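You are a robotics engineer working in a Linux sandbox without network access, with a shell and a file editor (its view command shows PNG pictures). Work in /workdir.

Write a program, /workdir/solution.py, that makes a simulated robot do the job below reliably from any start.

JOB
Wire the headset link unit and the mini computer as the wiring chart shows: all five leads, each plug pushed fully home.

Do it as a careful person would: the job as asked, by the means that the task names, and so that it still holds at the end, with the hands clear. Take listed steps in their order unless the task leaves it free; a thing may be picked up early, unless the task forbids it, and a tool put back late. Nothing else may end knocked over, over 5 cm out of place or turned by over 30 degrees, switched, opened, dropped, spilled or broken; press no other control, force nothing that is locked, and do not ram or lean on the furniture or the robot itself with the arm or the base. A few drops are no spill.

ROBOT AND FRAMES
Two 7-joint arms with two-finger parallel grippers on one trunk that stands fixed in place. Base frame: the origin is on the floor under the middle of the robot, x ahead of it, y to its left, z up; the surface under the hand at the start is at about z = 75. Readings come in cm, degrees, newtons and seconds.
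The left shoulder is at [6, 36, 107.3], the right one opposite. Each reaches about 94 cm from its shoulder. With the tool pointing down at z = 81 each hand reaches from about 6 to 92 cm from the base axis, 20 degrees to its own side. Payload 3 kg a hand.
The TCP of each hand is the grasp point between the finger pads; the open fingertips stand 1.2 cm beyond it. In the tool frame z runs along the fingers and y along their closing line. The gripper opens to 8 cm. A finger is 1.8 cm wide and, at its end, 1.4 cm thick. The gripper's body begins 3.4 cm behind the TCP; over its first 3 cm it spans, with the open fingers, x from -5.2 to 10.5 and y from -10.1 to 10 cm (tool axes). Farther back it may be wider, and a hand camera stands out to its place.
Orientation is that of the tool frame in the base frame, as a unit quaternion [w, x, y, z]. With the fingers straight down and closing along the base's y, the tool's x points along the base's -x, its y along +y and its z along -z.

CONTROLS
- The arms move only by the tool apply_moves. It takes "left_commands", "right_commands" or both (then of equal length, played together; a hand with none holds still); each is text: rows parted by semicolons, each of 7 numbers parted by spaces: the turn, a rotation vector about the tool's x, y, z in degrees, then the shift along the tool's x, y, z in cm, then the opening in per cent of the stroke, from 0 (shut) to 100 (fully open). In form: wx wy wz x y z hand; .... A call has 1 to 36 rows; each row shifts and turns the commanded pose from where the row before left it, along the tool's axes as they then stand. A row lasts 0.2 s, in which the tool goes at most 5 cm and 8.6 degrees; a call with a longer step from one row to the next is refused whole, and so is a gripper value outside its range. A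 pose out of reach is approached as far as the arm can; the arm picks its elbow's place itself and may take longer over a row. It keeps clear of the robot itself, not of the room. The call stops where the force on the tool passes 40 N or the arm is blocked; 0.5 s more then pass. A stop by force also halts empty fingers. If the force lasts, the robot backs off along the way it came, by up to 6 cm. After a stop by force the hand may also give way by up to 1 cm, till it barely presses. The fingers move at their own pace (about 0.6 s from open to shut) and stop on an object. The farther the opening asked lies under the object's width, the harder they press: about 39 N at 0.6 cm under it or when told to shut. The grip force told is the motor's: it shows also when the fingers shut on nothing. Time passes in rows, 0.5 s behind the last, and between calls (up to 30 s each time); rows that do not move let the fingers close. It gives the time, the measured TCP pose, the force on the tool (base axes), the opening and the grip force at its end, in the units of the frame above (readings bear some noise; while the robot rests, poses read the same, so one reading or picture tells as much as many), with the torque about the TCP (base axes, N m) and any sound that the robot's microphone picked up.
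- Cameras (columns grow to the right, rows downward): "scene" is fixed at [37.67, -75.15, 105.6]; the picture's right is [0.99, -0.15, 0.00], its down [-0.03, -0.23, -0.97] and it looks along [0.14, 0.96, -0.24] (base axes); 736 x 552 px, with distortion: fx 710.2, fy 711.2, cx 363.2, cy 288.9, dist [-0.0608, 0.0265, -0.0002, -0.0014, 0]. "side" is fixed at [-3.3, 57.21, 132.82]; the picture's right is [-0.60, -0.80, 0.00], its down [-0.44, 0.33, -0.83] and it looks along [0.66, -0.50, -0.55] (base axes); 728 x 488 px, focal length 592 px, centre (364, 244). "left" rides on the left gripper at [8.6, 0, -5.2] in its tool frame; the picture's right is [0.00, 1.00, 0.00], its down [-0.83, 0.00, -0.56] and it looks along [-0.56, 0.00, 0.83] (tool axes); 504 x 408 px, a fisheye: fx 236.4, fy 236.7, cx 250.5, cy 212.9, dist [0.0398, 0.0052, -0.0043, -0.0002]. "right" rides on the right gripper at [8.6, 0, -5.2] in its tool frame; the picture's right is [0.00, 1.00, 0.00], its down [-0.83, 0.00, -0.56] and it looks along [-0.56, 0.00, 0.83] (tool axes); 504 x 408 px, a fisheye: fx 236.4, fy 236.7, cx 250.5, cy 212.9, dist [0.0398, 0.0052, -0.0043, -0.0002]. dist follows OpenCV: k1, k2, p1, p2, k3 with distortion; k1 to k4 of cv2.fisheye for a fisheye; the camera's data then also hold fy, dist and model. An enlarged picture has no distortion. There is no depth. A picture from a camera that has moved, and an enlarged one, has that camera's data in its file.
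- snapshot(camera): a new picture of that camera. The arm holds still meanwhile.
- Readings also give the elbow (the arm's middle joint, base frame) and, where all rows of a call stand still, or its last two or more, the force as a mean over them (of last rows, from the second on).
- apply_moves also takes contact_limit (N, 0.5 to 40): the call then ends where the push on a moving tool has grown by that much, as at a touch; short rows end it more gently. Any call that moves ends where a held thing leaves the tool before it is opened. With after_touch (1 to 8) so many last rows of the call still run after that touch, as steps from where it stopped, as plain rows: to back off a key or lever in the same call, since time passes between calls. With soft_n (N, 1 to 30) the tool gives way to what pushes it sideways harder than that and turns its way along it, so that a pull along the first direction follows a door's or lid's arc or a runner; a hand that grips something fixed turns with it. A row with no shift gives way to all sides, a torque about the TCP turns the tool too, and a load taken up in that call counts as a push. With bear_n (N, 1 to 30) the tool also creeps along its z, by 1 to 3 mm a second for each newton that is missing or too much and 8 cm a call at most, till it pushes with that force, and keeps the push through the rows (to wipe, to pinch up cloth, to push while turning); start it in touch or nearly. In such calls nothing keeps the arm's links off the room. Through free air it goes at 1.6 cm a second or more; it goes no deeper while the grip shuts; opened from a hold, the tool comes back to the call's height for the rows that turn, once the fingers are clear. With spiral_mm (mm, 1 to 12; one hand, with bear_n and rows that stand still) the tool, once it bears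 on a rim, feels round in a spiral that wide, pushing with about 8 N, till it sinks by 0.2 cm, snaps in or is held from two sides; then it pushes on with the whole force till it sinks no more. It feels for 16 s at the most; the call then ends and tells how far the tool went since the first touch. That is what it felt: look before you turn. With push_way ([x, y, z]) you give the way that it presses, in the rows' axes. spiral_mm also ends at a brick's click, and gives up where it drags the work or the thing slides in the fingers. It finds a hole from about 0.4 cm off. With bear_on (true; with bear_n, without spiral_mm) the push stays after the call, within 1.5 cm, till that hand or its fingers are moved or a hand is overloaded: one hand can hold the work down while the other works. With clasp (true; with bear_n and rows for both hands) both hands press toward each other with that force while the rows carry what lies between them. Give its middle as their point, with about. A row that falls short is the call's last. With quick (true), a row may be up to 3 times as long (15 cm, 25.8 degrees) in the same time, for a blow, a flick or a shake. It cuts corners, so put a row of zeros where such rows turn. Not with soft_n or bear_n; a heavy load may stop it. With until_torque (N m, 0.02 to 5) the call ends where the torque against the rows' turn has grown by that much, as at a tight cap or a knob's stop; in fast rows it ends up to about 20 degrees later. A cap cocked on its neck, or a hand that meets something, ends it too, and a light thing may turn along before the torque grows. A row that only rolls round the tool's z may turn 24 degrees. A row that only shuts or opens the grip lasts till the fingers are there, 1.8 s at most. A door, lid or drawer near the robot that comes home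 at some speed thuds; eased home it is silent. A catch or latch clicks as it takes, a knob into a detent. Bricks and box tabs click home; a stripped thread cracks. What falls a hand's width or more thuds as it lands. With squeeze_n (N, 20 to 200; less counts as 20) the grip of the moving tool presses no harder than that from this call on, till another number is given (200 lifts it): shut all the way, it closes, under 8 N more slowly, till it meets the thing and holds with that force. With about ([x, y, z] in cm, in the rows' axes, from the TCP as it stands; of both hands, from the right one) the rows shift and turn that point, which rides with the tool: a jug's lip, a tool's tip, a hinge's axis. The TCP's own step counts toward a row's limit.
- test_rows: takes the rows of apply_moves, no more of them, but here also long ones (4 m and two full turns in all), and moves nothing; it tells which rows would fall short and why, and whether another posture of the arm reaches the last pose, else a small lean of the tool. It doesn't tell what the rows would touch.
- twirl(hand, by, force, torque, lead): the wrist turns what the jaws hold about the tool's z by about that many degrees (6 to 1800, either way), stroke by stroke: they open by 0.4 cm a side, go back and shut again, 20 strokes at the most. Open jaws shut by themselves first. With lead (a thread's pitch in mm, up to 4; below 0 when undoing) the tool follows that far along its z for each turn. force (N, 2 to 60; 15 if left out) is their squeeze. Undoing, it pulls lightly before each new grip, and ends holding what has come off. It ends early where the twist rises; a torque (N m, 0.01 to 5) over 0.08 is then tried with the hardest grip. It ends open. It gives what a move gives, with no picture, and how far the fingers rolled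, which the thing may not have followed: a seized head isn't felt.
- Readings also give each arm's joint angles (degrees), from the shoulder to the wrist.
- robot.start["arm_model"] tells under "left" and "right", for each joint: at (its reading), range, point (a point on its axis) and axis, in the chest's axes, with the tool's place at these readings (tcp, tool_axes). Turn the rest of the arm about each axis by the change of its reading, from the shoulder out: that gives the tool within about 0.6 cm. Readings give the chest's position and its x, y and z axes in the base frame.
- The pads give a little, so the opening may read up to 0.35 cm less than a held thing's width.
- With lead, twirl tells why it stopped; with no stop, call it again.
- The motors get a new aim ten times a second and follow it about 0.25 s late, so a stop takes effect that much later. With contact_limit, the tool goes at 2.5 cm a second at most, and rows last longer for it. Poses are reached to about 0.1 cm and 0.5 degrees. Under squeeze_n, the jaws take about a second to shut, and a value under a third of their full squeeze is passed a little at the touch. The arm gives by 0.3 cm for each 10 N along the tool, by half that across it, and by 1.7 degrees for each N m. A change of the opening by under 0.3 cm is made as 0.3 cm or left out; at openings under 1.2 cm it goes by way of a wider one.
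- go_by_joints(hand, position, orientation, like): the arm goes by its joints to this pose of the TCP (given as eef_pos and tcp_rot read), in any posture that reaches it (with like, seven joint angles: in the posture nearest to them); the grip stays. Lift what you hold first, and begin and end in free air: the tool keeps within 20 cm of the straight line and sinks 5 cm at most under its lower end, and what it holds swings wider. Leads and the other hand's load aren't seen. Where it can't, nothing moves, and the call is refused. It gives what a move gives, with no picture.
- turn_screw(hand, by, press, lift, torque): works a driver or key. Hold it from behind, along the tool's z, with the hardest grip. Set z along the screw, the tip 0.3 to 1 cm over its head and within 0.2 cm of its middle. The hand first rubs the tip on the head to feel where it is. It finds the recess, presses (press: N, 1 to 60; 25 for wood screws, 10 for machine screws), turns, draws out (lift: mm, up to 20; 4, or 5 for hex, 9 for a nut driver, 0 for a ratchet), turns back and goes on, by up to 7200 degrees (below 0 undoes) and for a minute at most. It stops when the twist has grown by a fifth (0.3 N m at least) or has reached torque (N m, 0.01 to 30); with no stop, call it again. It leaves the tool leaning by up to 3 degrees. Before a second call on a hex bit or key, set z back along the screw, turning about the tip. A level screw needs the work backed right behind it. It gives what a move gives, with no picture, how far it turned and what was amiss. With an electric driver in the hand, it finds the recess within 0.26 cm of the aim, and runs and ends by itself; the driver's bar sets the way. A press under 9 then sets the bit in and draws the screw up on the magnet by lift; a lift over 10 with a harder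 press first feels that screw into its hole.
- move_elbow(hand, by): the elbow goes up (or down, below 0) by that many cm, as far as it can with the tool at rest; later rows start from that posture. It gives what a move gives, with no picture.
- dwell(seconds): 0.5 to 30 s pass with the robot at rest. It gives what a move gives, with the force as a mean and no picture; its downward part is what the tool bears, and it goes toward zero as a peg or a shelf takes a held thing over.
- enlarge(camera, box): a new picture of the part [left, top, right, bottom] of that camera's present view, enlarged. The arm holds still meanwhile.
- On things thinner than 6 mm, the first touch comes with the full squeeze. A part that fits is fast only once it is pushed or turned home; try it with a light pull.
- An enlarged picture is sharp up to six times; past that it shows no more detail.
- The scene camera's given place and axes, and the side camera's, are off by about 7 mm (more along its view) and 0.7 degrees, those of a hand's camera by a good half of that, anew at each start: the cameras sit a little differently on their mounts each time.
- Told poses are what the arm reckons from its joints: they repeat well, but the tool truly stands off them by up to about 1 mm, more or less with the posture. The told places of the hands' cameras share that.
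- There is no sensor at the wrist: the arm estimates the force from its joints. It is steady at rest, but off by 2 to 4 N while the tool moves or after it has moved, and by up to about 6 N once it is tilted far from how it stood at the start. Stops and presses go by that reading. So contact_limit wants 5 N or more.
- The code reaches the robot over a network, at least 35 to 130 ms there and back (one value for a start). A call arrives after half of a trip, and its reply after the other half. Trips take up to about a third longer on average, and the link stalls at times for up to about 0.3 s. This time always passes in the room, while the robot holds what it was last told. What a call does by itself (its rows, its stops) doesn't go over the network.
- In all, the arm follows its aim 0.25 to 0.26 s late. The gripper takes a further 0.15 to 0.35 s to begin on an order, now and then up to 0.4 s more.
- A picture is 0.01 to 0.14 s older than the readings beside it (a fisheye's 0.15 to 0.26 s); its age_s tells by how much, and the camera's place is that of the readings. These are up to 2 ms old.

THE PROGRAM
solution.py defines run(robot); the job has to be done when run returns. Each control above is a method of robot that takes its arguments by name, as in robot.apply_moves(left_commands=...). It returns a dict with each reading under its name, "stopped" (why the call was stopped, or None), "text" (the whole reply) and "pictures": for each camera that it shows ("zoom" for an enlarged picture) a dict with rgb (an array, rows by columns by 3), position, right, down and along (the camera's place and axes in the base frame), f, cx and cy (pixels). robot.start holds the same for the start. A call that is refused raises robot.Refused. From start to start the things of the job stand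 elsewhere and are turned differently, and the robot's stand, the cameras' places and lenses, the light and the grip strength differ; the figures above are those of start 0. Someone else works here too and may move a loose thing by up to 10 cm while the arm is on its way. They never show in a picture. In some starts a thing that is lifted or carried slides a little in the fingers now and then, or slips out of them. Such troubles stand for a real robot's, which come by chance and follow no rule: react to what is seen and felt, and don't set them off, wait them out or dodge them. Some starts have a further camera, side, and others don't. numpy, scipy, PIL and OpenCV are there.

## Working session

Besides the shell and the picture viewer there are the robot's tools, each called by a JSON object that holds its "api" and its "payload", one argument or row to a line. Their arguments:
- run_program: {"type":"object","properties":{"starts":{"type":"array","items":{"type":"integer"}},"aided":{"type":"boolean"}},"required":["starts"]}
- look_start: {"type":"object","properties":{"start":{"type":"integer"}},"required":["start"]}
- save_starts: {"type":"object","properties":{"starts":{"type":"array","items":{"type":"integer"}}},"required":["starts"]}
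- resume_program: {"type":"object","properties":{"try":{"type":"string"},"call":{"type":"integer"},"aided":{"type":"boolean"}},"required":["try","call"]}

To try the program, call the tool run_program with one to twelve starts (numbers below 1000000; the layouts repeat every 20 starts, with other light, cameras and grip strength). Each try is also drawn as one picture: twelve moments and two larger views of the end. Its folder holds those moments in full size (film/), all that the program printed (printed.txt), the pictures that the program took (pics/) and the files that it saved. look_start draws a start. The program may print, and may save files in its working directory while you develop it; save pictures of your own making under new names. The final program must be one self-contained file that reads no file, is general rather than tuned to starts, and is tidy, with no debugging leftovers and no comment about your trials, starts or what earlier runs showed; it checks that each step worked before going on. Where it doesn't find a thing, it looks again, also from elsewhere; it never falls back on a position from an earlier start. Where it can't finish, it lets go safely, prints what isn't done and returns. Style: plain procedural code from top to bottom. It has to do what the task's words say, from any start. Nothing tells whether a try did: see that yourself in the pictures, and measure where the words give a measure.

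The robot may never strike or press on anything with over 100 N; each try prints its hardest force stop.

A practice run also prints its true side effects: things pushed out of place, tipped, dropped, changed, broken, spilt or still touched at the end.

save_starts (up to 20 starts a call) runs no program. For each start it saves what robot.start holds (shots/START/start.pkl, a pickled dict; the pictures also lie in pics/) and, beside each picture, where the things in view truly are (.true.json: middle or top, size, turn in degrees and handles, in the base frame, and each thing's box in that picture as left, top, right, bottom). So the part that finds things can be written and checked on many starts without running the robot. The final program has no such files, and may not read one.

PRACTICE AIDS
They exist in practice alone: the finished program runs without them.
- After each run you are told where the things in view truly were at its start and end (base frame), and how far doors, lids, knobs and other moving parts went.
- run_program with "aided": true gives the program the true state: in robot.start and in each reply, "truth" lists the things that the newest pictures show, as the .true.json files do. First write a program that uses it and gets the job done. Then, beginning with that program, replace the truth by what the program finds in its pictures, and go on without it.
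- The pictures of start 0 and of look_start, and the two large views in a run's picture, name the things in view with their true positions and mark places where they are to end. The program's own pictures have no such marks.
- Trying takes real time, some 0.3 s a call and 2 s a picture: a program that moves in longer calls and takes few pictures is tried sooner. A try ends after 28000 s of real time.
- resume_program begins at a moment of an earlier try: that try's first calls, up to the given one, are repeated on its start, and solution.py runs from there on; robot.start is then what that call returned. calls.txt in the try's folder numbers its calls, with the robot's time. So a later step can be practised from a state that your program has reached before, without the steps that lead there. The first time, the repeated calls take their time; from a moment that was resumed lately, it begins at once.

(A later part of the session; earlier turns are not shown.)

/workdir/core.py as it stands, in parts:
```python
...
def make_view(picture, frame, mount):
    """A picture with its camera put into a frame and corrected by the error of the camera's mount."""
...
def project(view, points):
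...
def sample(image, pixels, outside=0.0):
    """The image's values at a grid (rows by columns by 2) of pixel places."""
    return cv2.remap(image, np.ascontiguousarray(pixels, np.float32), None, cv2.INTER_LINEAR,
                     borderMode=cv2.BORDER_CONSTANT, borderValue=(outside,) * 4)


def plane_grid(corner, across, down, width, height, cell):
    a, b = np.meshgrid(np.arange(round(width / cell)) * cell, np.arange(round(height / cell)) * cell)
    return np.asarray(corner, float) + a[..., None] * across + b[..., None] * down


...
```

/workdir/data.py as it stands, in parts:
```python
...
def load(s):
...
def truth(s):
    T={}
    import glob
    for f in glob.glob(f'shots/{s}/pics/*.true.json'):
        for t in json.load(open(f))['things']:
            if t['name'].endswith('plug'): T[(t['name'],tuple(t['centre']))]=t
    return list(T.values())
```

```bash
cd /workdir && cat src/60_work.py
```

```text
# ---------------------------------------------------------------- plugging in

def carrying_way(start, goal):
    """Waypoints that lift a plug over the other leads and bring it to a pose before the devices."""
    height = 7.5 if abs(start[3]) < 40 else 11.5
    lifted = backed_off(start, max(height - start[2], 0) / np.cos(np.radians(start[4])))
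    return [lifted, shifted(lifted, x=min(goal[0] - lifted[0], 0)), shifted(goal, z=height - goal[2]), goal]


def untried(job, grasps):
    return [grasp for grasp in grasps
            if not any((abs(grasp["pose"] - pose) < [0.4, 0.4, 0.4, 4, 4, 4]).all() for pose in job["failed grasps"])]


def choose_grasp(job, hand, scene, lead, plug, socket):
    """The best grasp of a plug that the arm can follow all the way into the socket, or None."""
    for grasp in untried(job, plan_grasps(scene, lead, plug, socket))[:12]:
        pose, pushing = grasp["pose"], grasp["pushing"]
        way = [backed_off(pose, 15), pose, *carrying_way(pose, shifted(pushing, x=-3.5, z=-1)),
               shifted(pushing, x=1), backed_off(pushing, 11)]
        if in_reach(job, hand, way):
            return {**grasp, "socket": socket, "seen": plug}
    return None


def next_grasp(job, hand, scene, lead, pairs):
    """The grasp for the first (plug, socket) pair that is clear of other cables, else for the first that has one."""
    hemmed_in = None
    for plug, socket in pairs:
        grasp = choose_grasp(job, hand, scene, lead, plug, socket)
        if grasp and grasp["clean"]:
            return grasp
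        hemmed_in = hemmed_in or grasp
    return hemmed_in


def approach(job, hand, grasp):
    """Come to 6 cm from a grasp, over the devices first and then along the fingers."""
    job["opening"][hand] = grasp["opening"]
    return move(job, hand, backed_off(grasp["pose"], 15), backed_off(grasp["pose"], 6), rest=3)


def take(job, hand, pose, width):
    """Go down to the pose and shut the fingers. True if they then hold a thing of that width."""
    for distance in (2.5, 0.7, 0):
        lag = np.clip(job["aim"][hand] - read_pose(job, hand), -0.3, 0.3)[:3]
        if not move(job, hand, shifted(backed_off(pose, distance), *lag), step=0.4, contact_limit=9):
            break
    if np.linalg.norm(read_pose(job, hand)[:3] - pose[:3]) > 0.4:
        return False
    return -0.36 < set_opening(job, hand, 0.0) - width < 0.15


def let_go(job, hand, opening):
    """Open the fingers no more than there is room for, and draw the hand back."""
    if job["opening"][hand] < opening:
        set_opening(job, hand, opening)
    rise(job, hand)


def pick_plug(job, hand, lead, grasp):
    """Check from close by that the plug is still there, and take it. Gives how it sits in the tool's axes, or None."""
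    plug = grasp["plug"]
    if approach(job, hand, grasp):
        view = mark_leads(look(job, hand, around(plug[:3], 3.5)), job["grey"][hand])
        seen, support = fit_plug([view], lead, plug, [0.3, 0.3, 0.01, 4, 0.5, 0.5])
        shift = seen[:3] - plug[:3]
        in_place = support > 0.4 and np.linalg.norm(shift) < 0.45
        if in_place and take(job, hand, shifted(grasp["pose"], *shift), BODIES[lead][1]):
            pose = read_pose(job, hand)
            axes = turn(pose[3], plug[4])
            middle = grasp["point"] + shift + axes[:, 0] * np.linalg.norm(plug[:3] - grasp["point"])
            return {"place": (middle - pose[:3]) @ tool_axes(pose) * [1, 0, 1], "axes": tool_axes(pose).T @ axes}
    job["failed grasps"].append(grasp["pose"])
    let_go(job, hand, grasp["opening"])
    return None


def holding_pose(held, lead, tip):
    """The hand's pose at which the held plug points straight ahead and has its tip at a place."""
    pose = np.r_[0, 0, 0, angles_of(held["axes"].T @ FINGERS_DOWN)]
    local_tip = held["place"] + held["axes"][:, 0] * (BODIES[lead][0] / 2 + PINS[lead])
    return shifted(pose, *(tip - tool_axes(pose) @ local_tip))


def sight_plug_and_socket(job, hand, lead, socket, held):
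    """See in one picture how the plug sits in the fingers (None if it is lost) and where the socket is."""
    pose, place = read_pose(job, hand), socket_place(socket)
    tool = tool_axes(pose)
    guess = np.r_[pose[:3] + tool @ held["place"], angles_of(tool @ held["axes"])]
    view = look(job, hand, np.vstack([around(guess[:3], 2.7), around(place, 1.8)]))
    mark_leads(view, job["grey"][hand], blur=1.5, dark=0.04)
    plug, seen = fit_held_plug(view, lead, guess), find_socket(view, socket, place, 0.3)
    if plug is None or abs(job["reply"][hand + "_grip_width"] - BODIES[lead][1]) > 0.4:
        return None, place
    return {"place": (plug[:3] - pose[:3]) @ tool, "axes": tool.T @ turn(*plug[3:])}, place if seen is None else seen


def push_ahead(job, hand, distance, idle):
    """Advance the hand's aim. Gives the force it then pushes with and how far it truly went."""
    start = read_pose(job, hand)
    move(job, hand, shifted(job["aim"][hand], x=distance), step=0.35)
    return idle - read_force(job, hand)[0], read_pose(job, hand)[0] - start[0]


def ease_off(job, hand):
    move(job, hand, shifted(job["aim"][hand], x=read_pose(job, hand)[0] - job["aim"][hand][0] - 0.03))


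def push_home(job, hand, idle, firm=14):
    """Push in short steps till the plug goes no farther under a firm push, then ease off."""
    stalls = 0
    for _ in range(12):
        force, went = push_ahead(job, hand, 0.25, idle)
        stalls = stalls + 1 if went < 0.04 else 0
        if force > 33 or job["reply"]["stopped"] or (force > firm and stalls >= (1 if job["snapped"] else 2)):
            break
    ease_off(job, hand)


def feel_for_socket(job, hand):
    """With the pin on the rim, feel round for the opening."""
    pose = job["aim"][hand]
    send_rows(job, hand, [pose] * 2, bear_n=10, spiral_mm=3, push_way=list(AHEAD @ tool_axes(pose)))
    job["aim"][hand] = read_pose(job, hand)


def insert(job, hand, goal):
    """From a pose that has the pin half a centimetre before the socket, push the plug in. True if it snapped in."""
    move(job, hand, shifted(goal, x=-0.7), goal, step=1.0, rest=1)
    move(job, hand, shifted(goal, *(goal - read_pose(job, hand))[:3]), rest=1)
    job["snapped"], idle = False, read_force(job, hand)[0]
    push_ahead(job, hand, 0.65, idle)
    push_home(job, hand, idle)
    if not job["snapped"] and read_pose(job, hand)[0] - goal[0] < 1.0:
        feel_for_socket(job, hand)
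        push_home(job, hand, idle)
    if not job["snapped"]:
        move(job, hand, shifted(job["aim"][hand], x=goal[0] - 0.7 - job["aim"][hand][0]), step=0.5)
    return job["snapped"]


def plug_in(job, hand, lead, socket, held):
    """Bring the held plug to its socket and push it home. True if it snapped in."""
    before = socket_place(socket) - [2.5, 0, 1.15]
    if not move(job, hand, *carrying_way(job["aim"][hand], holding_pose(held, lead, before)), step=2.5, rest=3):
        return False
    for _ in range(4):
        held, place = sight_plug_and_socket(job, hand, lead, socket, held)
        if held is None:
            return False
        goal = holding_pose(held, lead, place - 0.5 * AHEAD)
        if min(room(shifted(goal, x=0.5 + PINS[lead]), BODIES[lead][1], obstacles([], goal))) < -0.1:
            return False
        if abs(goal[3:] - job["aim"][hand][3:]).max() < 4 and insert(job, hand, goal):
            return True
        move(job, hand, holding_pose(held, lead, before), step=1.0, rest=3)
    return False


def put_back(job, hand, grasp):
    """Lay what the hand still holds where it was taken from."""
    if job["reply"][hand + "_grip_width"] > 0.6:
        pose = job["aim"][hand]
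        move(job, hand, shifted(pose, x=min(grasp["pushing"][0] - 3.5 - pose[0], 0)), step=1.0)
        *way, _ = carrying_way(grasp["pose"], job["aim"][hand])
        move(job, hand, *way[::-1], step=2.5)
        move(job, hand, shifted(grasp["pose"], z=0.2), step=0.5, contact_limit=8)


def wire_plug(job, hand, scene, lead, grasp):
    """Take a plug and push it home, from the table or from where it sits in its socket."""
    socket, held = grasp["socket"], pick_plug(job, hand, lead, grasp)
    if held is None:
        return
    if socket in scene["sitting"][lead]:
        job["snapped"] = False
        push_home(job, hand, read_force(job, hand)[0], firm=24)
        if read_pose(job, hand)[0] - holding_pose(held, lead, socket_place(socket))[0] > PINS[lead] - 0.6:
            job["home"].add(socket)
    elif plug_in(job, hand, lead, socket, held):
        job["home"].add(socket)
        others = [pose for pose in plugs_of(scene, lead) if pose is not grasp["seen"]]
        job["last seen"][lead] = [socket_place(socket)] + others
    else:
        put_back(job, hand, grasp)
    let_go(job, hand, BODIES[lead][1] + 0.7)


def choose_drag(job, hand, scene, lead):
    """The best way within the arm's reach to shift one of a lead's loose plugs, or None."""
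    drags = [drag for plug in scene["loose"][lead] for drag in untried(job, plan_drags(scene, lead, plug))]
    for drag in sorted(drags, key=lambda drag: -drag["score"])[:60:4]:
        if in_reach(job, hand, [backed_off(drag["pose"], 15), drag["pose"], drag["goal"], backed_off(drag["goal"], 7)]):
            return drag
    return None


def drag_free(job, hand, drag):
    """Shift a plug that can't be gripped by its cable."""
    if approach(job, hand, drag) and take(job, hand, drag["pose"], CABLE_WIDTH):
        if not move(job, hand, drag["start"], drag["goal"], step=0.5, contact_limit=10):
            back = drag["start"][:3] - job["aim"][hand][:3]
            move(job, hand, shifted(job["aim"][hand], *(back / max(np.linalg.norm(back), 1))), step=0.5)
            job["failed grasps"].append(drag["pose"])
    else:
        job["failed grasps"].append(drag["pose"])
    let_go(job, hand, drag["opening"])


# ---------------------------------------------------------------- the job

def open_leads(job):
    return [lead for lead in WIRING if not job["home"] >= set(WIRING[lead])]


def use_hand(job, lead):
    """The hand on the side of the lead's sockets; the other one is put aside."""
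    on_left = sum(socket_place(socket)[1] for socket in WIRING[lead]) > 0
    park(job, "right" if on_left else "left")
    return "left" if on_left else "right"


def note_progress(job, scene, lead):
    """Strike off plugs that are no longer seen home. Gives the (plug, socket) pairs still to do, the next first."""
    sitting = scene["sitting"][lead]
    empty = [socket for socket in WIRING[lead] if socket not in sitting]
    job["home"] -= {*empty, *(socket for socket, plug in sitting.items() if plug[0] + BODIES[lead][0] / 2 < -0.6)}
    pairs = list(zip(sorted(scene["loose"][lead], key=lambda plug: -plug[1]), empty))
    if sum(socket_place(socket)[1] - plug[1] for plug, socket in pairs) < 0:
        pairs.reverse()
    return [(plug, socket) for socket, plug in sitting.items() if socket not in job["home"]] + pairs


def wire_lead(job, lead):
    """Work on a lead till both its plugs are seen home. False if it is left because another one lies in its way."""
    hand, drags = use_hand(job, lead), 0
    for _ in range(8):
        scene = survey_lead(job, hand, lead)
        pairs = note_progress(job, scene, lead)
        near = [other for plug in scene["loose"][lead] for other in leads_at(scene, lead, plug, 1.2, -0.55)]
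        in_the_way = {(lead, other) for other in near if other in open_leads(job)}
        if in_the_way - job["in the way"]:
            job["in the way"] |= in_the_way
            return False
        grasp = next_grasp(job, hand, scene, lead, pairs)
        drag = drags < 3 and not (grasp and grasp["clean"]) and choose_drag(job, hand, scene, lead)
        if drag:
            drag_free(job, hand, drag)
            drags += 1
        elif grasp:
            wire_plug(job, hand, scene, lead, grasp)
        else:
            break
    return True


def hindrance(job, lead, later):
    """The cost of doing a lead before another: that one lies in its way, or its loop will lie on that one's plugs."""
    left, right = (socket_place(socket)[1] for socket in WIRING[lead])
    angles, depth = np.linspace(0, np.pi, 40), 17.5 - (left - right) / 5
    loop = np.c_[-3 - depth * np.sin(angles), (left + right) / 2 + (left - right) / 2 * np.cos(angles)]
    distances = [np.linalg.norm(loop - plug[:2] + [0.5, 0], axis=1).min() for plug in job["last seen"].get(later, [])]
    return sum(max(6 - distance, 0) ** 2 for distance in distances) + 60 * ((lead, later) in job["in the way"])


def best_order(job, leads):
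    """The order in which the leads get least in each other's way."""
    costs = {pair: hindrance(job, *pair) for pair in itertools.permutations(leads, 2)}
    return min(itertools.permutations(leads), key=lambda order: sum(map(costs.get, itertools.combinations(order, 2))))


def check_all(job):
    """Look closely at each plug, and strike off those that stand out. One that sits askew is set straight once."""
    for lead, sockets in WIRING.items():
        for socket in (socket for socket in sockets if socket in job["home"]):
            seat = inspect_plug(job, use_hand(job, lead), lead, socket)
            askew = seat is not None and abs(seat[1]) > 3.0 and socket not in job["straightened"]
            if askew:
                job["straightened"].add(socket)
            if seat is None or seat[0] > 0.25 or askew:
                job["home"].remove(socket)


def find_devices(job):
    """Find the row in the hand cameras' wide views, from elsewhere if need be, and make it both hands' frame."""
    for back, outward, up in ((0, 0, 0), (8, 0, 6), (0, 8, 0), (6, 0, 4)):
        for hand in SIDES:
            move(job, hand, shifted(job["aim"][hand], -back, SIDES[hand] * outward, up), rest=1)
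        place, score = find_row([snapshot(job, hand) for hand in SIDES])
        if score > 0.55:
            for hand in SIDES:
                set_frame(job, hand, [*place, TABLE_HEIGHT], 0)
            return True
    return False


def wire_all(job):
    """Fix both cameras by the sockets, take a first look at the leads, and wire them."""
    for hand, other in (("left", "right"), ("right", "left")):
        park(job, other)
        set_posture(job, hand)
        if not (calibrate(job, hand) or calibrate(job, hand)):
            print(f"The {hand} hand's camera can't make out the sockets.")
            return
        survey(job, hand, SIDES[hand] * 17 - 26, SIDES[hand] * 17 + 26)
    turns = dict.fromkeys(WIRING, 0)
    while leads := [lead for lead in open_leads(job) if turns[lead] < 5]:
        fewest = min(turns[lead] for lead in leads)
        lead = best_order(job, [lead for lead in leads if turns[lead] == fewest])[0]
        turns[lead] += wire_lead(job, lead)
        if all(turns[lead] == 5 for lead in open_leads(job)):
            check_all(job)


def stand_down(job, hand):
    """Lay down whatever the hand still holds, and put the hand aside."""
    if job["opening"][hand] == 0:
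        pose = job["aim"][hand]
        clear = shifted(pose, x=min(-7 - pose[0], 0))
        move(job, hand, clear, shifted(clear, z=1.8 - pose[2]), step=0.5, contact_limit=8)
        let_go(job, hand, 3.0)
    park(job, hand)


def run(robot):
    job = {"robot": robot, "reply": robot.start, "snapped": False, "home": set(), "straightened": set(),
           "in the way": set(), "failed grasps": [], "last seen": {}, "grey": {}, "aim": {}, "frame": {}, "mount": {},
           "opening": {}, "camera axes": {}}
    for hand in SIDES:
        job["frame"][hand], job["mount"][hand], job["opening"][hand] = (np.zeros(3), np.eye(3)), np.zeros(6), 8.0
        job["aim"][hand] = read_pose(job, hand)
        camera = make_view(robot.start["pictures"][hand], job["frame"][hand], job["mount"][hand])
        job["camera axes"][hand] = tool_axes(job["aim"][hand]).T @ camera["axes"]
    if find_devices(job):
        try:
            wire_all(job)
        except robot.Refused as refusal:
            print(f"The robot refused a step: {refusal}")
        for hand in SIDES:
            stand_down(job, hand)
    else:
        print("The devices were not found.")
    missing = [f"{lead} lead to {socket}" for lead in WIRING for socket in WIRING[lead] if socket not in job["home"]]
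    print("Not done: " + ", ".join(missing) if missing else "All five leads are plugged home.")
```

```bash
cd /workdir && ls shots shots/0 shots/0/pics runs | head -120; cat dev2.py; cat brief.sh lg.sh
```

```text
runs:
002_start0
003_start0
004_start0
005_start0
006_start0
007_start0
008_start3
008_start7
009_start0
009_start13
009_start15
009_start19
009_start6
009_start8
010_start0
010_start8
011_start0
012_start0
013_start0
013_start19
013_start6
013_start8
014_start1
014_start13
014_start15
014_start2
014_start3
014_start4
014_start5
014_start7
015_start10
015_start2
015_start7
015_start9
016_start1
016_start11
016_start12
016_start13
016_start14
016_start15
016_start16
016_start17
016_start18
016_start7

shots:
0
1
10
11
12
13
14
15
16
17
18
19
2
3
4
5
6
7
8
9

shots/0:
pics
start.pkl

shots/0/pics:
000_left.json
000_left.png
000_left.true.json
000_right.json
000_right.png
000_right.true.json
000_scene.json
000_scene.png
000_scene.true.json
000_side.json
000_side.png
000_side.true.json


# ======== development logging
import pickle, time, traceback, os
np.set_printoptions(suppress=True, linewidth=220, precision=2)
_LIMIT = 1400
_J = {}
def _log(*a):
    j = _J.get("job")
    t = j["reply"].get("time_s", 0) if j else 0
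    line = "%6.1f #%d " % (t, _J.get("n", 0)) + " ".join(str(x) for x in a)
    open("log.txt", "a").write(line + "\n")
def _wrap(name, after, before=None):
    f = globals()[name]
    def g(*a, **k):
        if a and isinstance(a[0], dict) and "robot" in a[0]: _J["job"] = a[0]
        if before: before(*a, **k)
        r = f(*a, **k)
        after(r, *a, **k)
        return r
    globals()[name] = g
class _Counting:
    def __init__(s, r): s.r = r; s.start = r.start; s.Refused = r.Refused
    def __getattr__(s, n):
        f = getattr(s.r, n)
        def g(**k):
            _J["n"] = _J.get("n", 0) + 1
            if _J["n"] > _LIMIT: raise RuntimeError("call limit")
            return f(**k)
        return g
def _strip(v): return {k: x for k, x in v.items() if k not in ("picture", "rgb", "marks", "tints", "shade")} | {"n": v.get("n")}
def _a_look(r, job, hand, pts): r["n"] = _J["n"]; _J.setdefault("views", []).append(r); _J["views"] = _J["views"][-3:]
_wrap("look", _a_look)
def _q(job, hand): return " ".join("%.0f" % a for a in job["reply"][hand + "_joint angles"])
def _a_rows(r, job, hand, poses, **o):
    rep = job["reply"]
    if not r: _log("STOP", hand, rep["stopped"] or [l for l in rep["text"].split("\n") if "out of reach" in l], read_pose(job, hand), "goal", poses[-1], "F", read_force(job, hand), _q(job, hand))
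    if "heard" in rep["text"] and ("snap" not in rep["text"] or job["opening"][hand] > 0 or read_pose(job, hand)[0] < -3.5): _log("HEARD", [l for l in rep["text"].split("\n") if "heard" in l])
    if "spiral_mm" in o: _log("  SPIRAL", [l for l in rep["text"].split("\n") if not l.startswith(("left_", "right_", "chest", "time"))], read_pose(job, hand) - poses[-1], read_force(job, hand))
_wrap("send_rows", _a_rows)
def _a_push(r, job, hand, d, idle): _J.setdefault("trace", []).append("%.2f:%.0f%s" % (r[1], r[0], "*" if "snap" in job["reply"]["text"] else ""))
_wrap("push_ahead", _a_push)
def _a_ease(r, job, hand): _log("  push", " ".join(_J.pop("trace", [])), "F", read_force(job, hand).round(0), _q(job, hand))
_wrap("ease_off", _a_ease)
def _a_survey(r, job, hand, *a):
    _log("survey", hand, np.array(a), " ".join("%s%d+%d" % (k[0], len(r["sitting"][k]), len(r["loose"][k])) for k in WIRING if plugs_of(r, k)))
    pickle.dump({"scene": {**r, "cables": r["cables"].astype(np.float32), "marks": r["marks"].astype(np.uint8)}, "views": [_strip(v) for v in _J["views"]], "grey": job["grey"][hand], "args": a}, open("survey%03d.pkl" % _J["n"], "wb"))
_wrap("survey", _a_survey)
_wrap("calibrate", lambda r, job, hand: _log("calibrate", hand, r, job["frame"][hand][0], job["mount"][hand]))
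_wrap("set_posture", lambda r, job, hand: _log("posture", hand, _q(job, hand)))
_wrap("note_progress", lambda r, job, scene, lead: _log(" state", lead, "in", np.array([p[0] + 1.5 for p in scene["sitting"][lead].values()]), *[p.round(1) for p in scene["loose"][lead]], "todo", [s for _, s in r]))
_wrap("choose_grasp", lambda r, job, hand, scene, lead, seen, socket: _log(" plan", socket, r and (r["pose"].round(1), round(r["opening"], 1), round(r["score"], 2), bool(r["clean"]))))
_wrap("in_reach", lambda r, job, hand, poses: r or _log("  UNREACHABLE", poses[:2][-1].round(0)))
def _a_drag(r, job, hand, scene, lead):
    if r is None: scene["loose"][lead] and _log(" DRAG None"); return
    plug = min(scene["loose"][lead], key=lambda p: abs(np.linalg.norm(p[:2] - r["pose"][:2]) - r["behind"]))
    _log(" DRAG", lead, "behind", r["behind"], "score %.1f" % r["score"], r["start"][[0, 1, 3]].round(1), (r["goal"] - r["start"])[[0, 1, 3]].round(1), "from", plug[[0, 1, 3]].round(1), "to", carried_along(plug, r["start"], r["goal"])[[0, 1, 3]].round(1))
_wrap("choose_drag", _a_drag)
def _a_insp(r, job, hand, lead, socket):
    _log(" inspect", socket, r and np.array(r)); _dump_fit(_J["views"][-1], lead, socket, r)
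_wrap("inspect_plug", _a_insp)
_wrap("wire_lead", lambda r, job, lead: r or _log(" WAIT", lead, job["in the way"]))
_wrap("take", lambda r, job, hand, pose, w: _log("  take", r, read_pose(job, hand)[:3] - pose[:3], job["reply"][hand + "_grip_width"], w, _q(job, hand)))
def _dump_fit(view, lead, guess, r):
    pickle.dump({"view": _strip(view), "lead": lead, "guess": guess, "fit": r, "grey": _J["job"]["grey"]}, open("fit%03d.pkl" % _J["n"], "wb"))
def _a_fit(r, views, lead, guess, spread, outlines=None):
    if len(views) == 1 and outlines is None and spread[0] == 0.3:
        _log("  near", r[0] - guess, "support %.2f" % r[1]); _dump_fit(views[0], lead, guess, r)
_wrap("fit_plug", _a_fit)
def _a_held(r, view, lead, guess): _log("  held", None if r is None else r - guess); _dump_fit(view, lead, guess, (guess if r is None else r, 0))
_wrap("fit_held_plug", _a_held)
_wrap("sight_plug_and_socket", lambda r, job, hand, lead, socket, held: _log("  socket", socket, (r[1] - socket_place(socket))[1:], "width", job["reply"][hand + "_grip_width"]))
_wrap("plug_in", lambda r, job, hand, lead, socket, held: _log(" plug_in", socket, r))
_wrap("best_order", lambda r, job, leads: len(leads) > 1 and _log("order", r, "%.0f" % sum(hindrance(job, a, b) for a, b in itertools.combinations(r, 2))))
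_run = run
def run(robot):
    t0 = time.time()
    try:
        _run(_Counting(robot))
    except Exception:
        _log(traceback.format_exc()); print(traceback.format_exc()[-600:])
    _log("END real", round(time.time() - t0))
#!/bin/bash
# brief.sh run...: only what is irregular
for r in "$@"; do echo "== $r $(./lg.sh $r 'order' | head -1 | cut -d'(' -f2)"; ./lg.sh $r 'plan.*False|plan.*None|DRAG|WAIT|SPIRAL|STOP|take False|held None|plug_in.*False|UNREA|HEARD|END|Error|calibrate.*False' 400 | sed -E 's/stopped in row//; s/PINCH \{.pose.: /PINCH/; s/ \((left|right) hand\)//; s/; the commanded pose is now the measured one//; s/\(the readings are from after the stop\)//; s/the force on the tool passed its limit at/FORCE/; s/it sank and bears again, or is held from two sides/spiral/; s/out of reach, approached as far as the arm can/OOR/; s/\(1 is at the shoulder\)//; s/([0-9]\.[0-9]{2})[0-9]+/\1/g; s/[][()]//g; s/, / /g' | cut -c1-${W:-140} | awk '/UNREACH/{u++;next}{print}END{if(u)print "  unreachable x" u}'; done
#!/bin/bash
# lg.sh run [grep -E pattern]
sed 's/np.float64//g; s/array//g; s/  */ /g; s/\[ /[/g; s/the force on the tool changed by as much as was asked; the commanded pose now lies on the row.s line, as far along as the tool got/touch/' runs/$1/log.txt | grep -E "${2:-.}" | cut -c1-${3:-200}
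```

View /workdir/start0/pics/000_side.png

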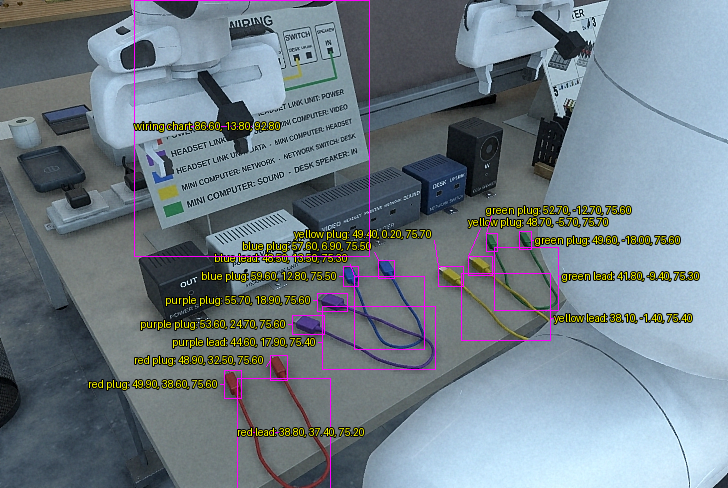

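```bash
cd /workdir && cat > t_chart.py <<'E'
import json, numpy as np, cv2, glob, os, pickle
import core
tiles=[]
for s in range(20):
    st=pickle.load(open(f'shots/{s}/start.pkl','rb'))
    best=None
    for cam in ('side','scene','left'):
        f=f'shots/{s}/pics/000_{cam}.true.json'
        if not os.path.exists(f): continue
        d=json.load(open(f))
        things=d if isinstance(d,list) else d.get('things',d)
        if s==0 and cam=='side': print(json.dumps(things)[:600])
        for t in things:
            if 'chart' in json.dumps(t):
                b=t.get('box'); print(s,cam,b) if s<2 else None
E
python3 t_chart.py; ls runs/016_start7/pics | head -20; ls runs/016_start7
```

```text
[{"name": "red lead", "centre": [38.8, 37.4, 75.2], "corners": [[32.1, 36.0, 75.1], [46.6, 32.9, 75.6], [47.7, 39.0, 75.6], [32.7, 40.5, 75.2]], "top_z": 75.6, "box": [237, 378, 330, 488]}, {"name": "red plug", "centre": [49.9, 38.6, 75.6], "size": [1.3, 1.3, 5.0], "yaw": -100.0, "tilt": 90, "foot_top_z": [75.0, 76.3], "box": [224, 370, 241, 398]}, {"name": "red plug", "centre": [48.9, 32.5, 75.6], "size": [1.3, 1.3, 5.0], "yaw": -100.0, "tilt": 90, "foot_top_z": [75.0, 76.3], "box": [270, 355, 287, 380]}, {"name": "purple lead", "centre": [44.6, 17.9, 75.4], "corners": [[37.7, 17.1, 75.2], [3
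0 side [134, 0, 369, 256]
0 scene [534, 71, 751, 342]
0 left [20, 239, 249, 391]
1 side [469, 85, 669, 488]
1 scene [475, 64, 740, 347]
1 left [-31, 234, 216, 425]
000_left.json
000_left.png
000_right.json
000_right.png
000_scene.json
000_scene.png
000_side.json
000_side.png
003_left.json
003_left.png
004_right.json
004_right.png
012_zoom.json
012_zoom.png
015_zoom.json
015_zoom.png
019_zoom.json
019_zoom.png
022_zoom.json
022_zoom.png
calls.txt
film
film.png
fit069.pkl
fit075.pkl
fit100.pkl
fit106.pkl
fit142.pkl
fit148.pkl
fit170.pkl
fit176.pkl
fit221.pkl
fit227.pkl
fit267.pkl
fit273.pkl
fit303.pkl
fit309.pkl
fit332.pkl
fit338.pkl
fit385.pkl
fit391.pkl
fit415.pkl
fit421.pkl
fit446.pkl
fit448.pkl
fit450.pkl
fit452.pkl
fit454.pkl
fit456.pkl
fit459.pkl
fit461.pkl
fit463.pkl
fit465.pkl
log.txt
pics
printed.txt
solution.py
survey030.pkl
survey059.pkl
survey066.pkl
survey097.pkl
survey125.pkl
survey133.pkl
survey139.pkl
survey167.pkl
survey195.pkl
survey201.pkl
survey218.pkl
survey246.pkl
survey264.pkl
survey291.pkl
survey300.pkl
survey329.pkl
survey358.pkl
survey364.pkl
survey382.pkl
survey412.pkl
survey443.pkl
```

```bash
cd /workdir && cat > t_chart.py <<'E'
import json, numpy as np, cv2, glob, os, pickle
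import core
tiles=[]
for s in range(20):
    st=pickle.load(open(f'shots/{s}/start.pkl','rb'))
    d=json.load(open(f'shots/{s}/pics/000_left.true.json'))
    t=[t for t in d if 'chart' in t['name']]
    if not t:
        d=json.load(open(f'shots/{s}/pics/000_scene.true.json')); t=[t for t in d if 'chart' in t['name']]
    t=t[0]
    if s==0: print(t)
    c=np.array(t['centre'])
    v=core.make_view(st['pictures']['left'],(np.zeros(3),np.eye(3)),np.zeros(6))
    v2=core.make_view(st['pictures']['right'],(np.zeros(3),np.eye(3)),np.zeros(6))
    g=core.plane_grid(c+[0,24,16],-core.LEFT,-core.UP,48,32,0.14)
    a=core.sample(v['rgb'],core.project(v,g)); b=core.sample(v2['rgb'],core.project(v2,g))
    im=a if (a.sum(2)>0).mean()>=(b.sum(2)>0).mean() else b
    im=im.copy(); cv2.putText(im,str(s),(3,15),0,0.5,(255,255,0),1)
    tiles.append(im)
m=np.vstack([np.hstack(tiles[k:k+4]) for k in range(0,20,4)])
cv2.imwrite('v/a.png',m[...,::-1])
E
python3 t_chart.py
```

```text
Traceback (most recent call last):
  File "/workdir/t_chart.py", line 7, in <module>
    t=[t for t in d if 'chart' in t['name']]
                                  ~^^^^^^^^
TypeError: string indices must be integers, not 'str'
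```

View /workdir/v/a.png

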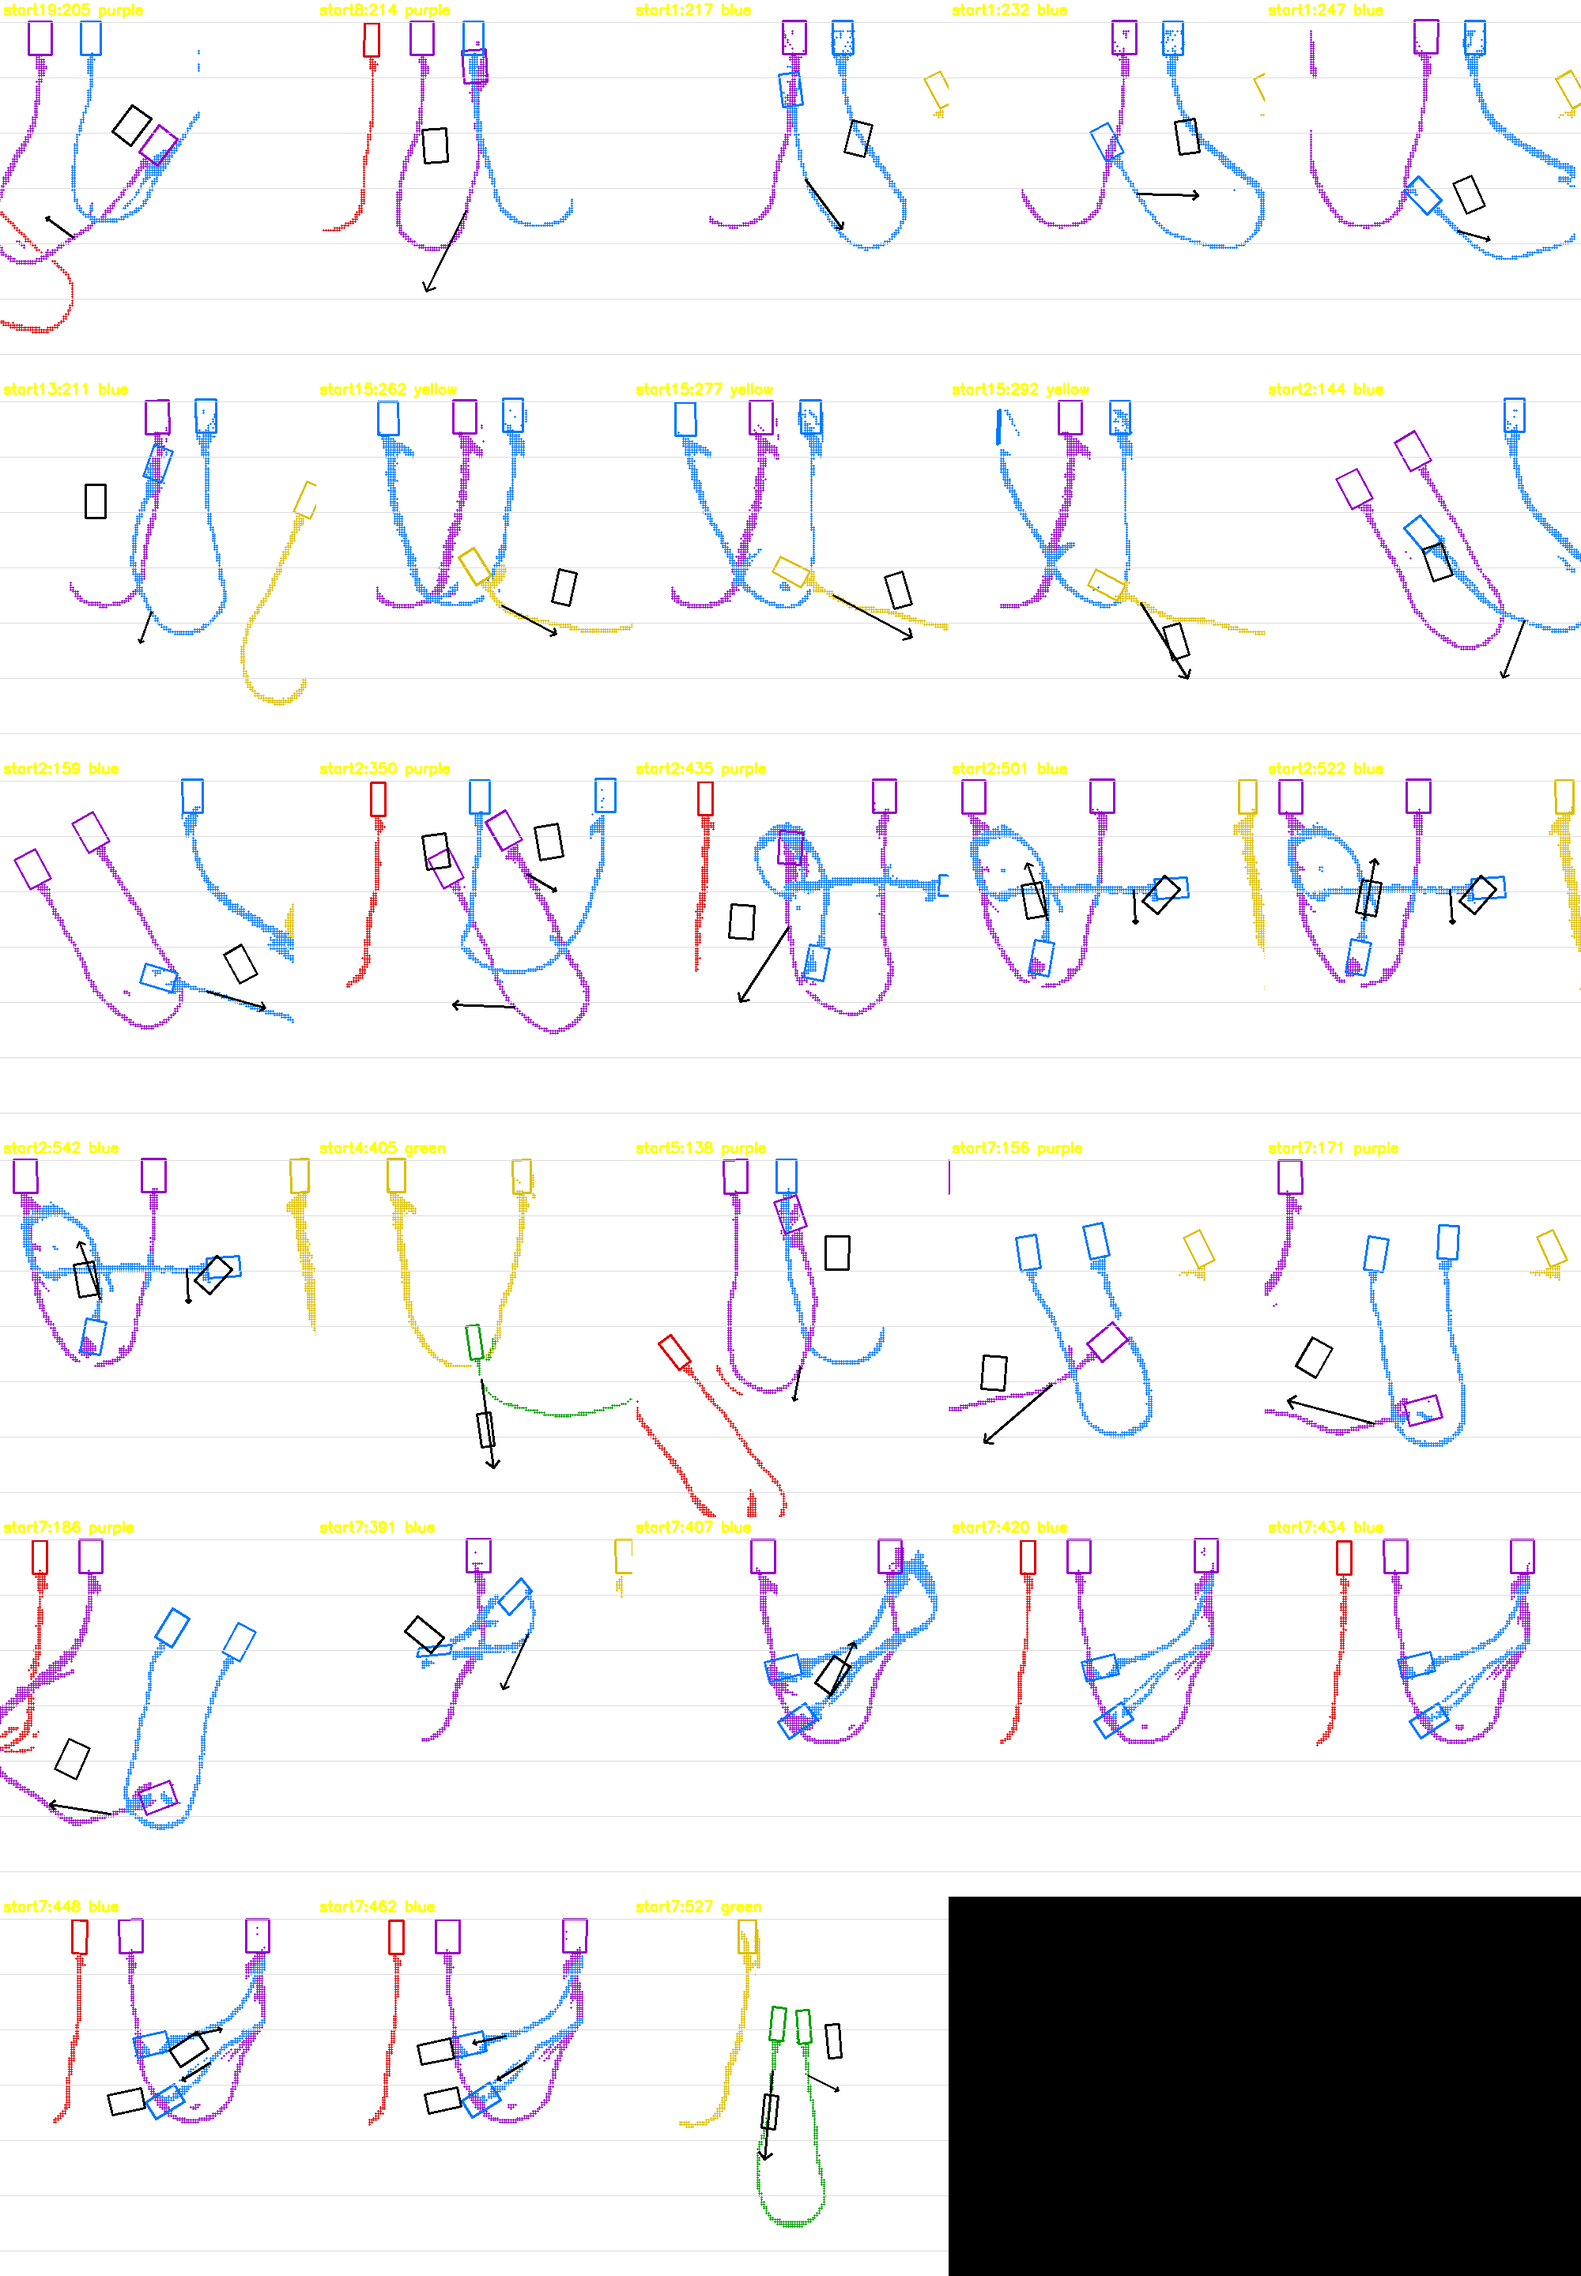

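```bash
cd /workdir && sed -i "s/true.json'))/true.json')); d=d if isinstance(d,list) else d['things']/" t_chart.py && python3 t_chart.py
```

```text
{'name': 'wiring chart', 'centre': [86.6, 13.8, 92.8], 'size': [42.0, 13.5, 35.7], 'yaw': -90.0, 'tilt': 0, 'foot_top_z': [75.0, 110.7], 'box': [20, 239, 249, 391]}Traceback (most recent call last):
  File "/workdir/t_chart.py", line 10, in <module>
    t=t[0]
      ~^^^
IndexError: list index out of range
```

```bash
cd /workdir && cat > t_chart.py <<'E'
import json, numpy as np, cv2, glob, os, pickle
import core
tiles=[]
for s in range(20):
    st=pickle.load(open(f'shots/{s}/start.pkl','rb'))
    t=[t for f in glob.glob(f'shots/{s}/pics/*.true.json') for t in json.load(open(f))['things'] if 'chart' in t['name']]
    if t: c=np.array(t[0]['centre'])
    else: print(s,'no chart'); c=np.array([86,10,92.8])
    v=core.make_view(st['pictures']['left'],(np.zeros(3),np.eye(3)),np.zeros(6))
    v2=core.make_view(st['pictures']['right'],(np.zeros(3),np.eye(3)),np.zeros(6))
    g=core.plane_grid(c+[0,24,16],-core.LEFT,-core.UP,48,32,0.14)
    a=core.sample(v['rgb'],core.project(v,g)); b=core.sample(v2['rgb'],core.project(v2,g))
    im=a if (a.sum(2)>0).mean()>=(b.sum(2)>0).mean() else b
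    im=im.copy(); cv2.putText(im,str(s),(3,15),0,0.5,(255,255,0),1)
    tiles.append(im)
m=np.vstack([np.hstack(tiles[k:k+4]) for k in range(0,20,4)])
cv2.imwrite('v/a.png',m[...,::-1]); print(m.shape)
E
python3 t_chart.py
```

```text
3 no chart
6 no chart
7 no chart
8 no chart
12 no chart
13 no chart
14 no chart
15 no chart
17 no chart
19 no chart
(1145, 1372, 3)
```

View /workdir/v/a.png

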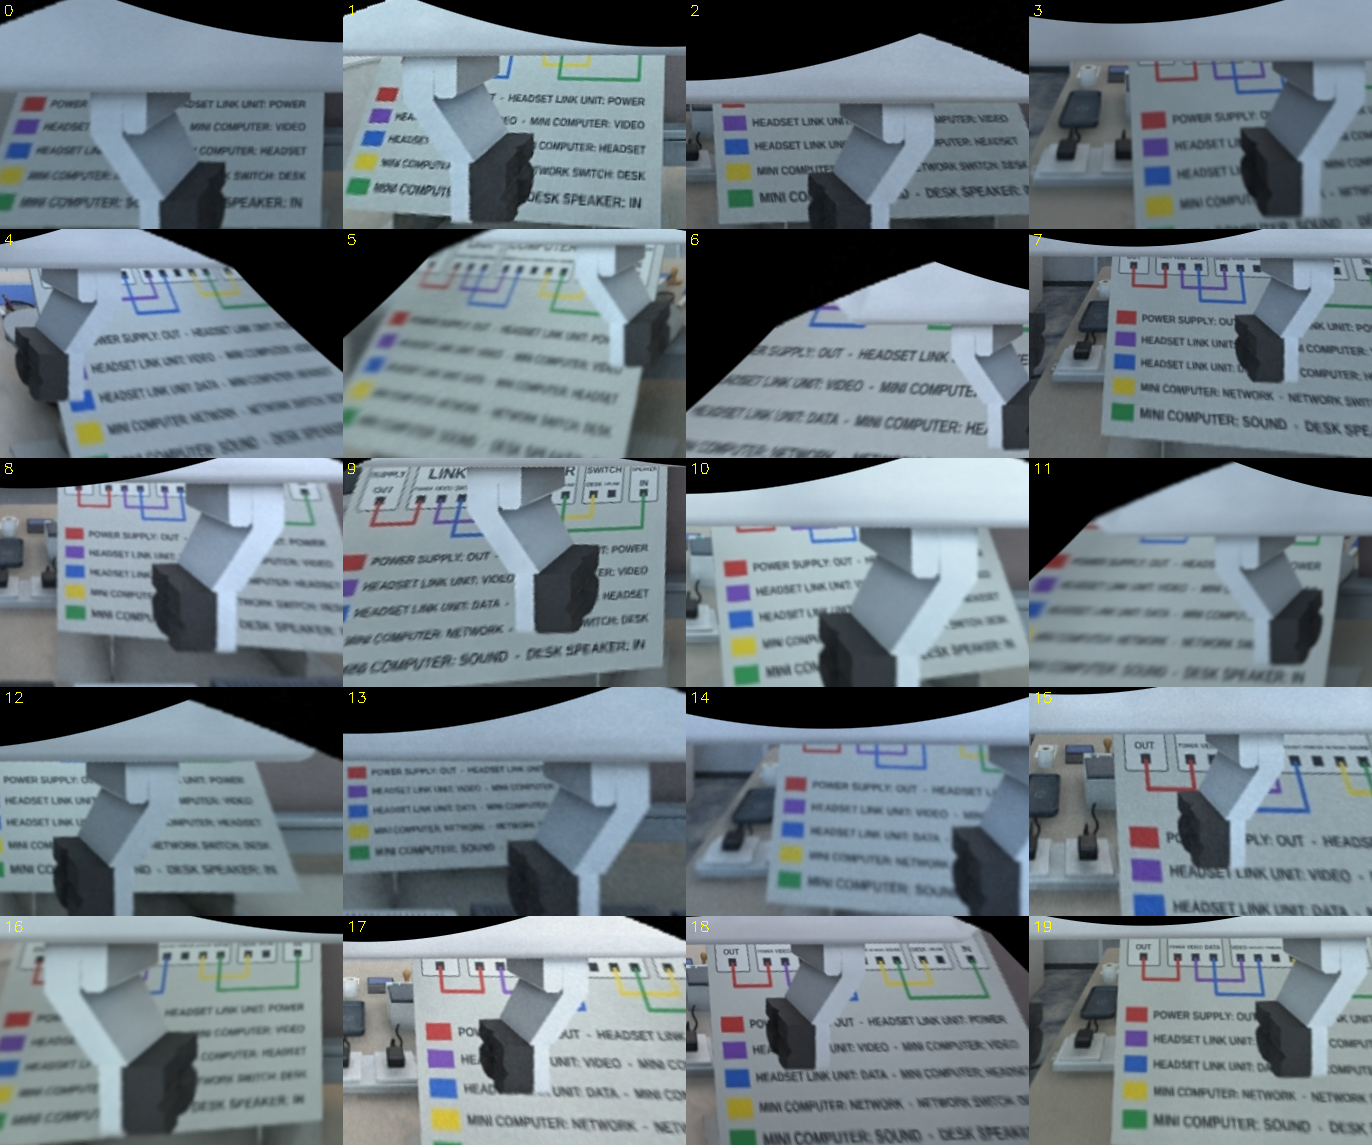

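```bash
cd /workdir && ./lg.sh 016_start17 '#3[3-9][0-9] ' 190; echo; ./lg.sh 016_start1 '#(29[0-9]|30[0-9]|31[0-9]) ' 190; cat t_hv.py
```

```text
 463.4 #340 push 0.65:3 0.21:2 0.19:4 0.20:3 0.14:8 0.14:13 0.27:10* 0.13:11 0.01:21 F [1. 3. 1.] -121 -37 142 130 -44 -10 78
 463.4 #340 plug_in computer SOUND True
 478.1 #345 posture right -43 -54 55 144 42 78 -14
 484.0 #351 survey right [-38.63 -2.6 0. ] y2+0 g1+1
 484.0 #351 state green in [-0.05] [-7.3 -29.4 0.5 -41.1 -1.3 -0.2] todo ['speaker IN']
 484.0 #352 plan speaker IN (([-8.4, -28.5, 1.6, -28.1, 29. , 0. ]), (3.3), (0.43), True)
 488.1 #354 near [0.02 0.02 -0. 2.08 -0.42 0.05] support 0.71
 494.6 #358 take True [-0.01 0.01 0.01] 1.11 1.2 -94 -58 128 135 110 14 -28
 497.8 #360 held [0.15 0. -0.08 -0.01 7.9 -0.04]
 497.8 #360 socket speaker IN [0.01 0.01] width 1.11
 497.8 #360 plug_in speaker IN False
 520.5 #372 survey right [-38.35 -2.63 0. ] y2+0 g1+1
 520.5 #372 state green in [-0.09] [-7.1 -29.3 0.6 -42.1 -0.4 -0.8] todo ['speaker IN']
 520.5 #373 plan speaker IN (([-8.3, -28.5, 1.6, -16.1, 29. , 0. ]), (3.9), (0.26), True)
 524.7 #375 near [0.1 -0.03 -0.01 1.34 -0.53 0.03] support 0.96
 531.3 #379 take True [-0.05 -0.04 0. ] 1.07 1.2 -131 -37 148 150 1 -25 41
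 534.4 #381 held [0.38 -0.01 0.02 -0.01 0.13 0.29]
 534.4 #381 socket speaker IN [-0.01 -0. ] width 1.07
 545.6 #393 push 0.59:-0 0.23:1 0.12:3 0.30:3 0.11:8 0.09:12 0.24:11 0.26:13* -0.00:19 F [-1. -0. 0.] -146 -32 146 143 -33 -24 44
 545.6 #393 plug_in speaker IN True
 558.5 #398 posture right -43 -54 55 144 42 78 -14

 392.3 #292 survey left [-7.44 14.2 0. ] p1+0 b1+1 y0+1
 392.3 #292 state blue in [0.06] [-9.8 5.6 0.6 15.8 -1. 2.3] todo ['link DATA']
 392.3 #293 plan link DATA (([-11.1, 4.6, 1.6, 41.8, 29. , 0. ]), (4.2), (-2.11), False)
 397.3 #295 near [-0. -0.02 -0. 0.78 0.06 -0.14] support 0.92
 403.6 #299 take True [-0.03 -0.03 0.04] 1.68 1.8 -78 -73 119 110 52 38 61
 407.7 #301 held [0.05 0.01 0.12 -0.02 -0.64 -0.06]
 407.7 #301 socket link DATA [-0.01 0.01] width 1.68
 413.5 #307 HEARD ['heard: snap']
 415.1 #309 push 0.35:8 0.15:13 0.12:14 0.35:15* 0.01:20 F [-2. -2. -2.] -111 -47 146 117 63 2 -14
 415.1 #309 plug_in link DATA True
 430.3 #318 survey left [-7.41 21.9 0. ] r0+1 p2+0 b2+0 y0+1
 430.3 #318 state blue in [0.05 0.07] todo []
 430.3 #318 order ('yellow', 'green') 11
from showfit import *
# t_hv.py run:n ...  in-hand pictures with the guess (yellow) and a new fit (green)
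ims=[]
for a in sys.argv[1:]:
    run,n=a.split(':'); F=loadfit(run,int(n)); v=F['view']; g=F['grey']['left' if F['lead'] in('red','purple','blue') else 'right']
    mark_leads(v,g,1.5,0.04); r=fit_held_plug(v,F['lead'],F['guess'])
    im=bright(v['rgb'],2.0); im0=im.copy()
    draw(v,F['lead'],F['guess'],im,(0,255,255))
    if r is not None: draw(v,F['lead'],r,im,(0,255,0)); print(a,r-F['guess'])
    ims+=[im0[::-1,::-1].copy(),im[::-1,::-1].copy()]
mont(ims,'v/a.png',4,1.0)
```

```bash
cd /workdir && python3 t_hv.py 016_start17:360 016_start17:381
```

```text
016_start17:360 [ 0.15  0.   -0.08 -0.01  7.9  -0.04]
016_start17:381 [ 0.38 -0.01  0.02 -0.01  0.13  0.29]
```

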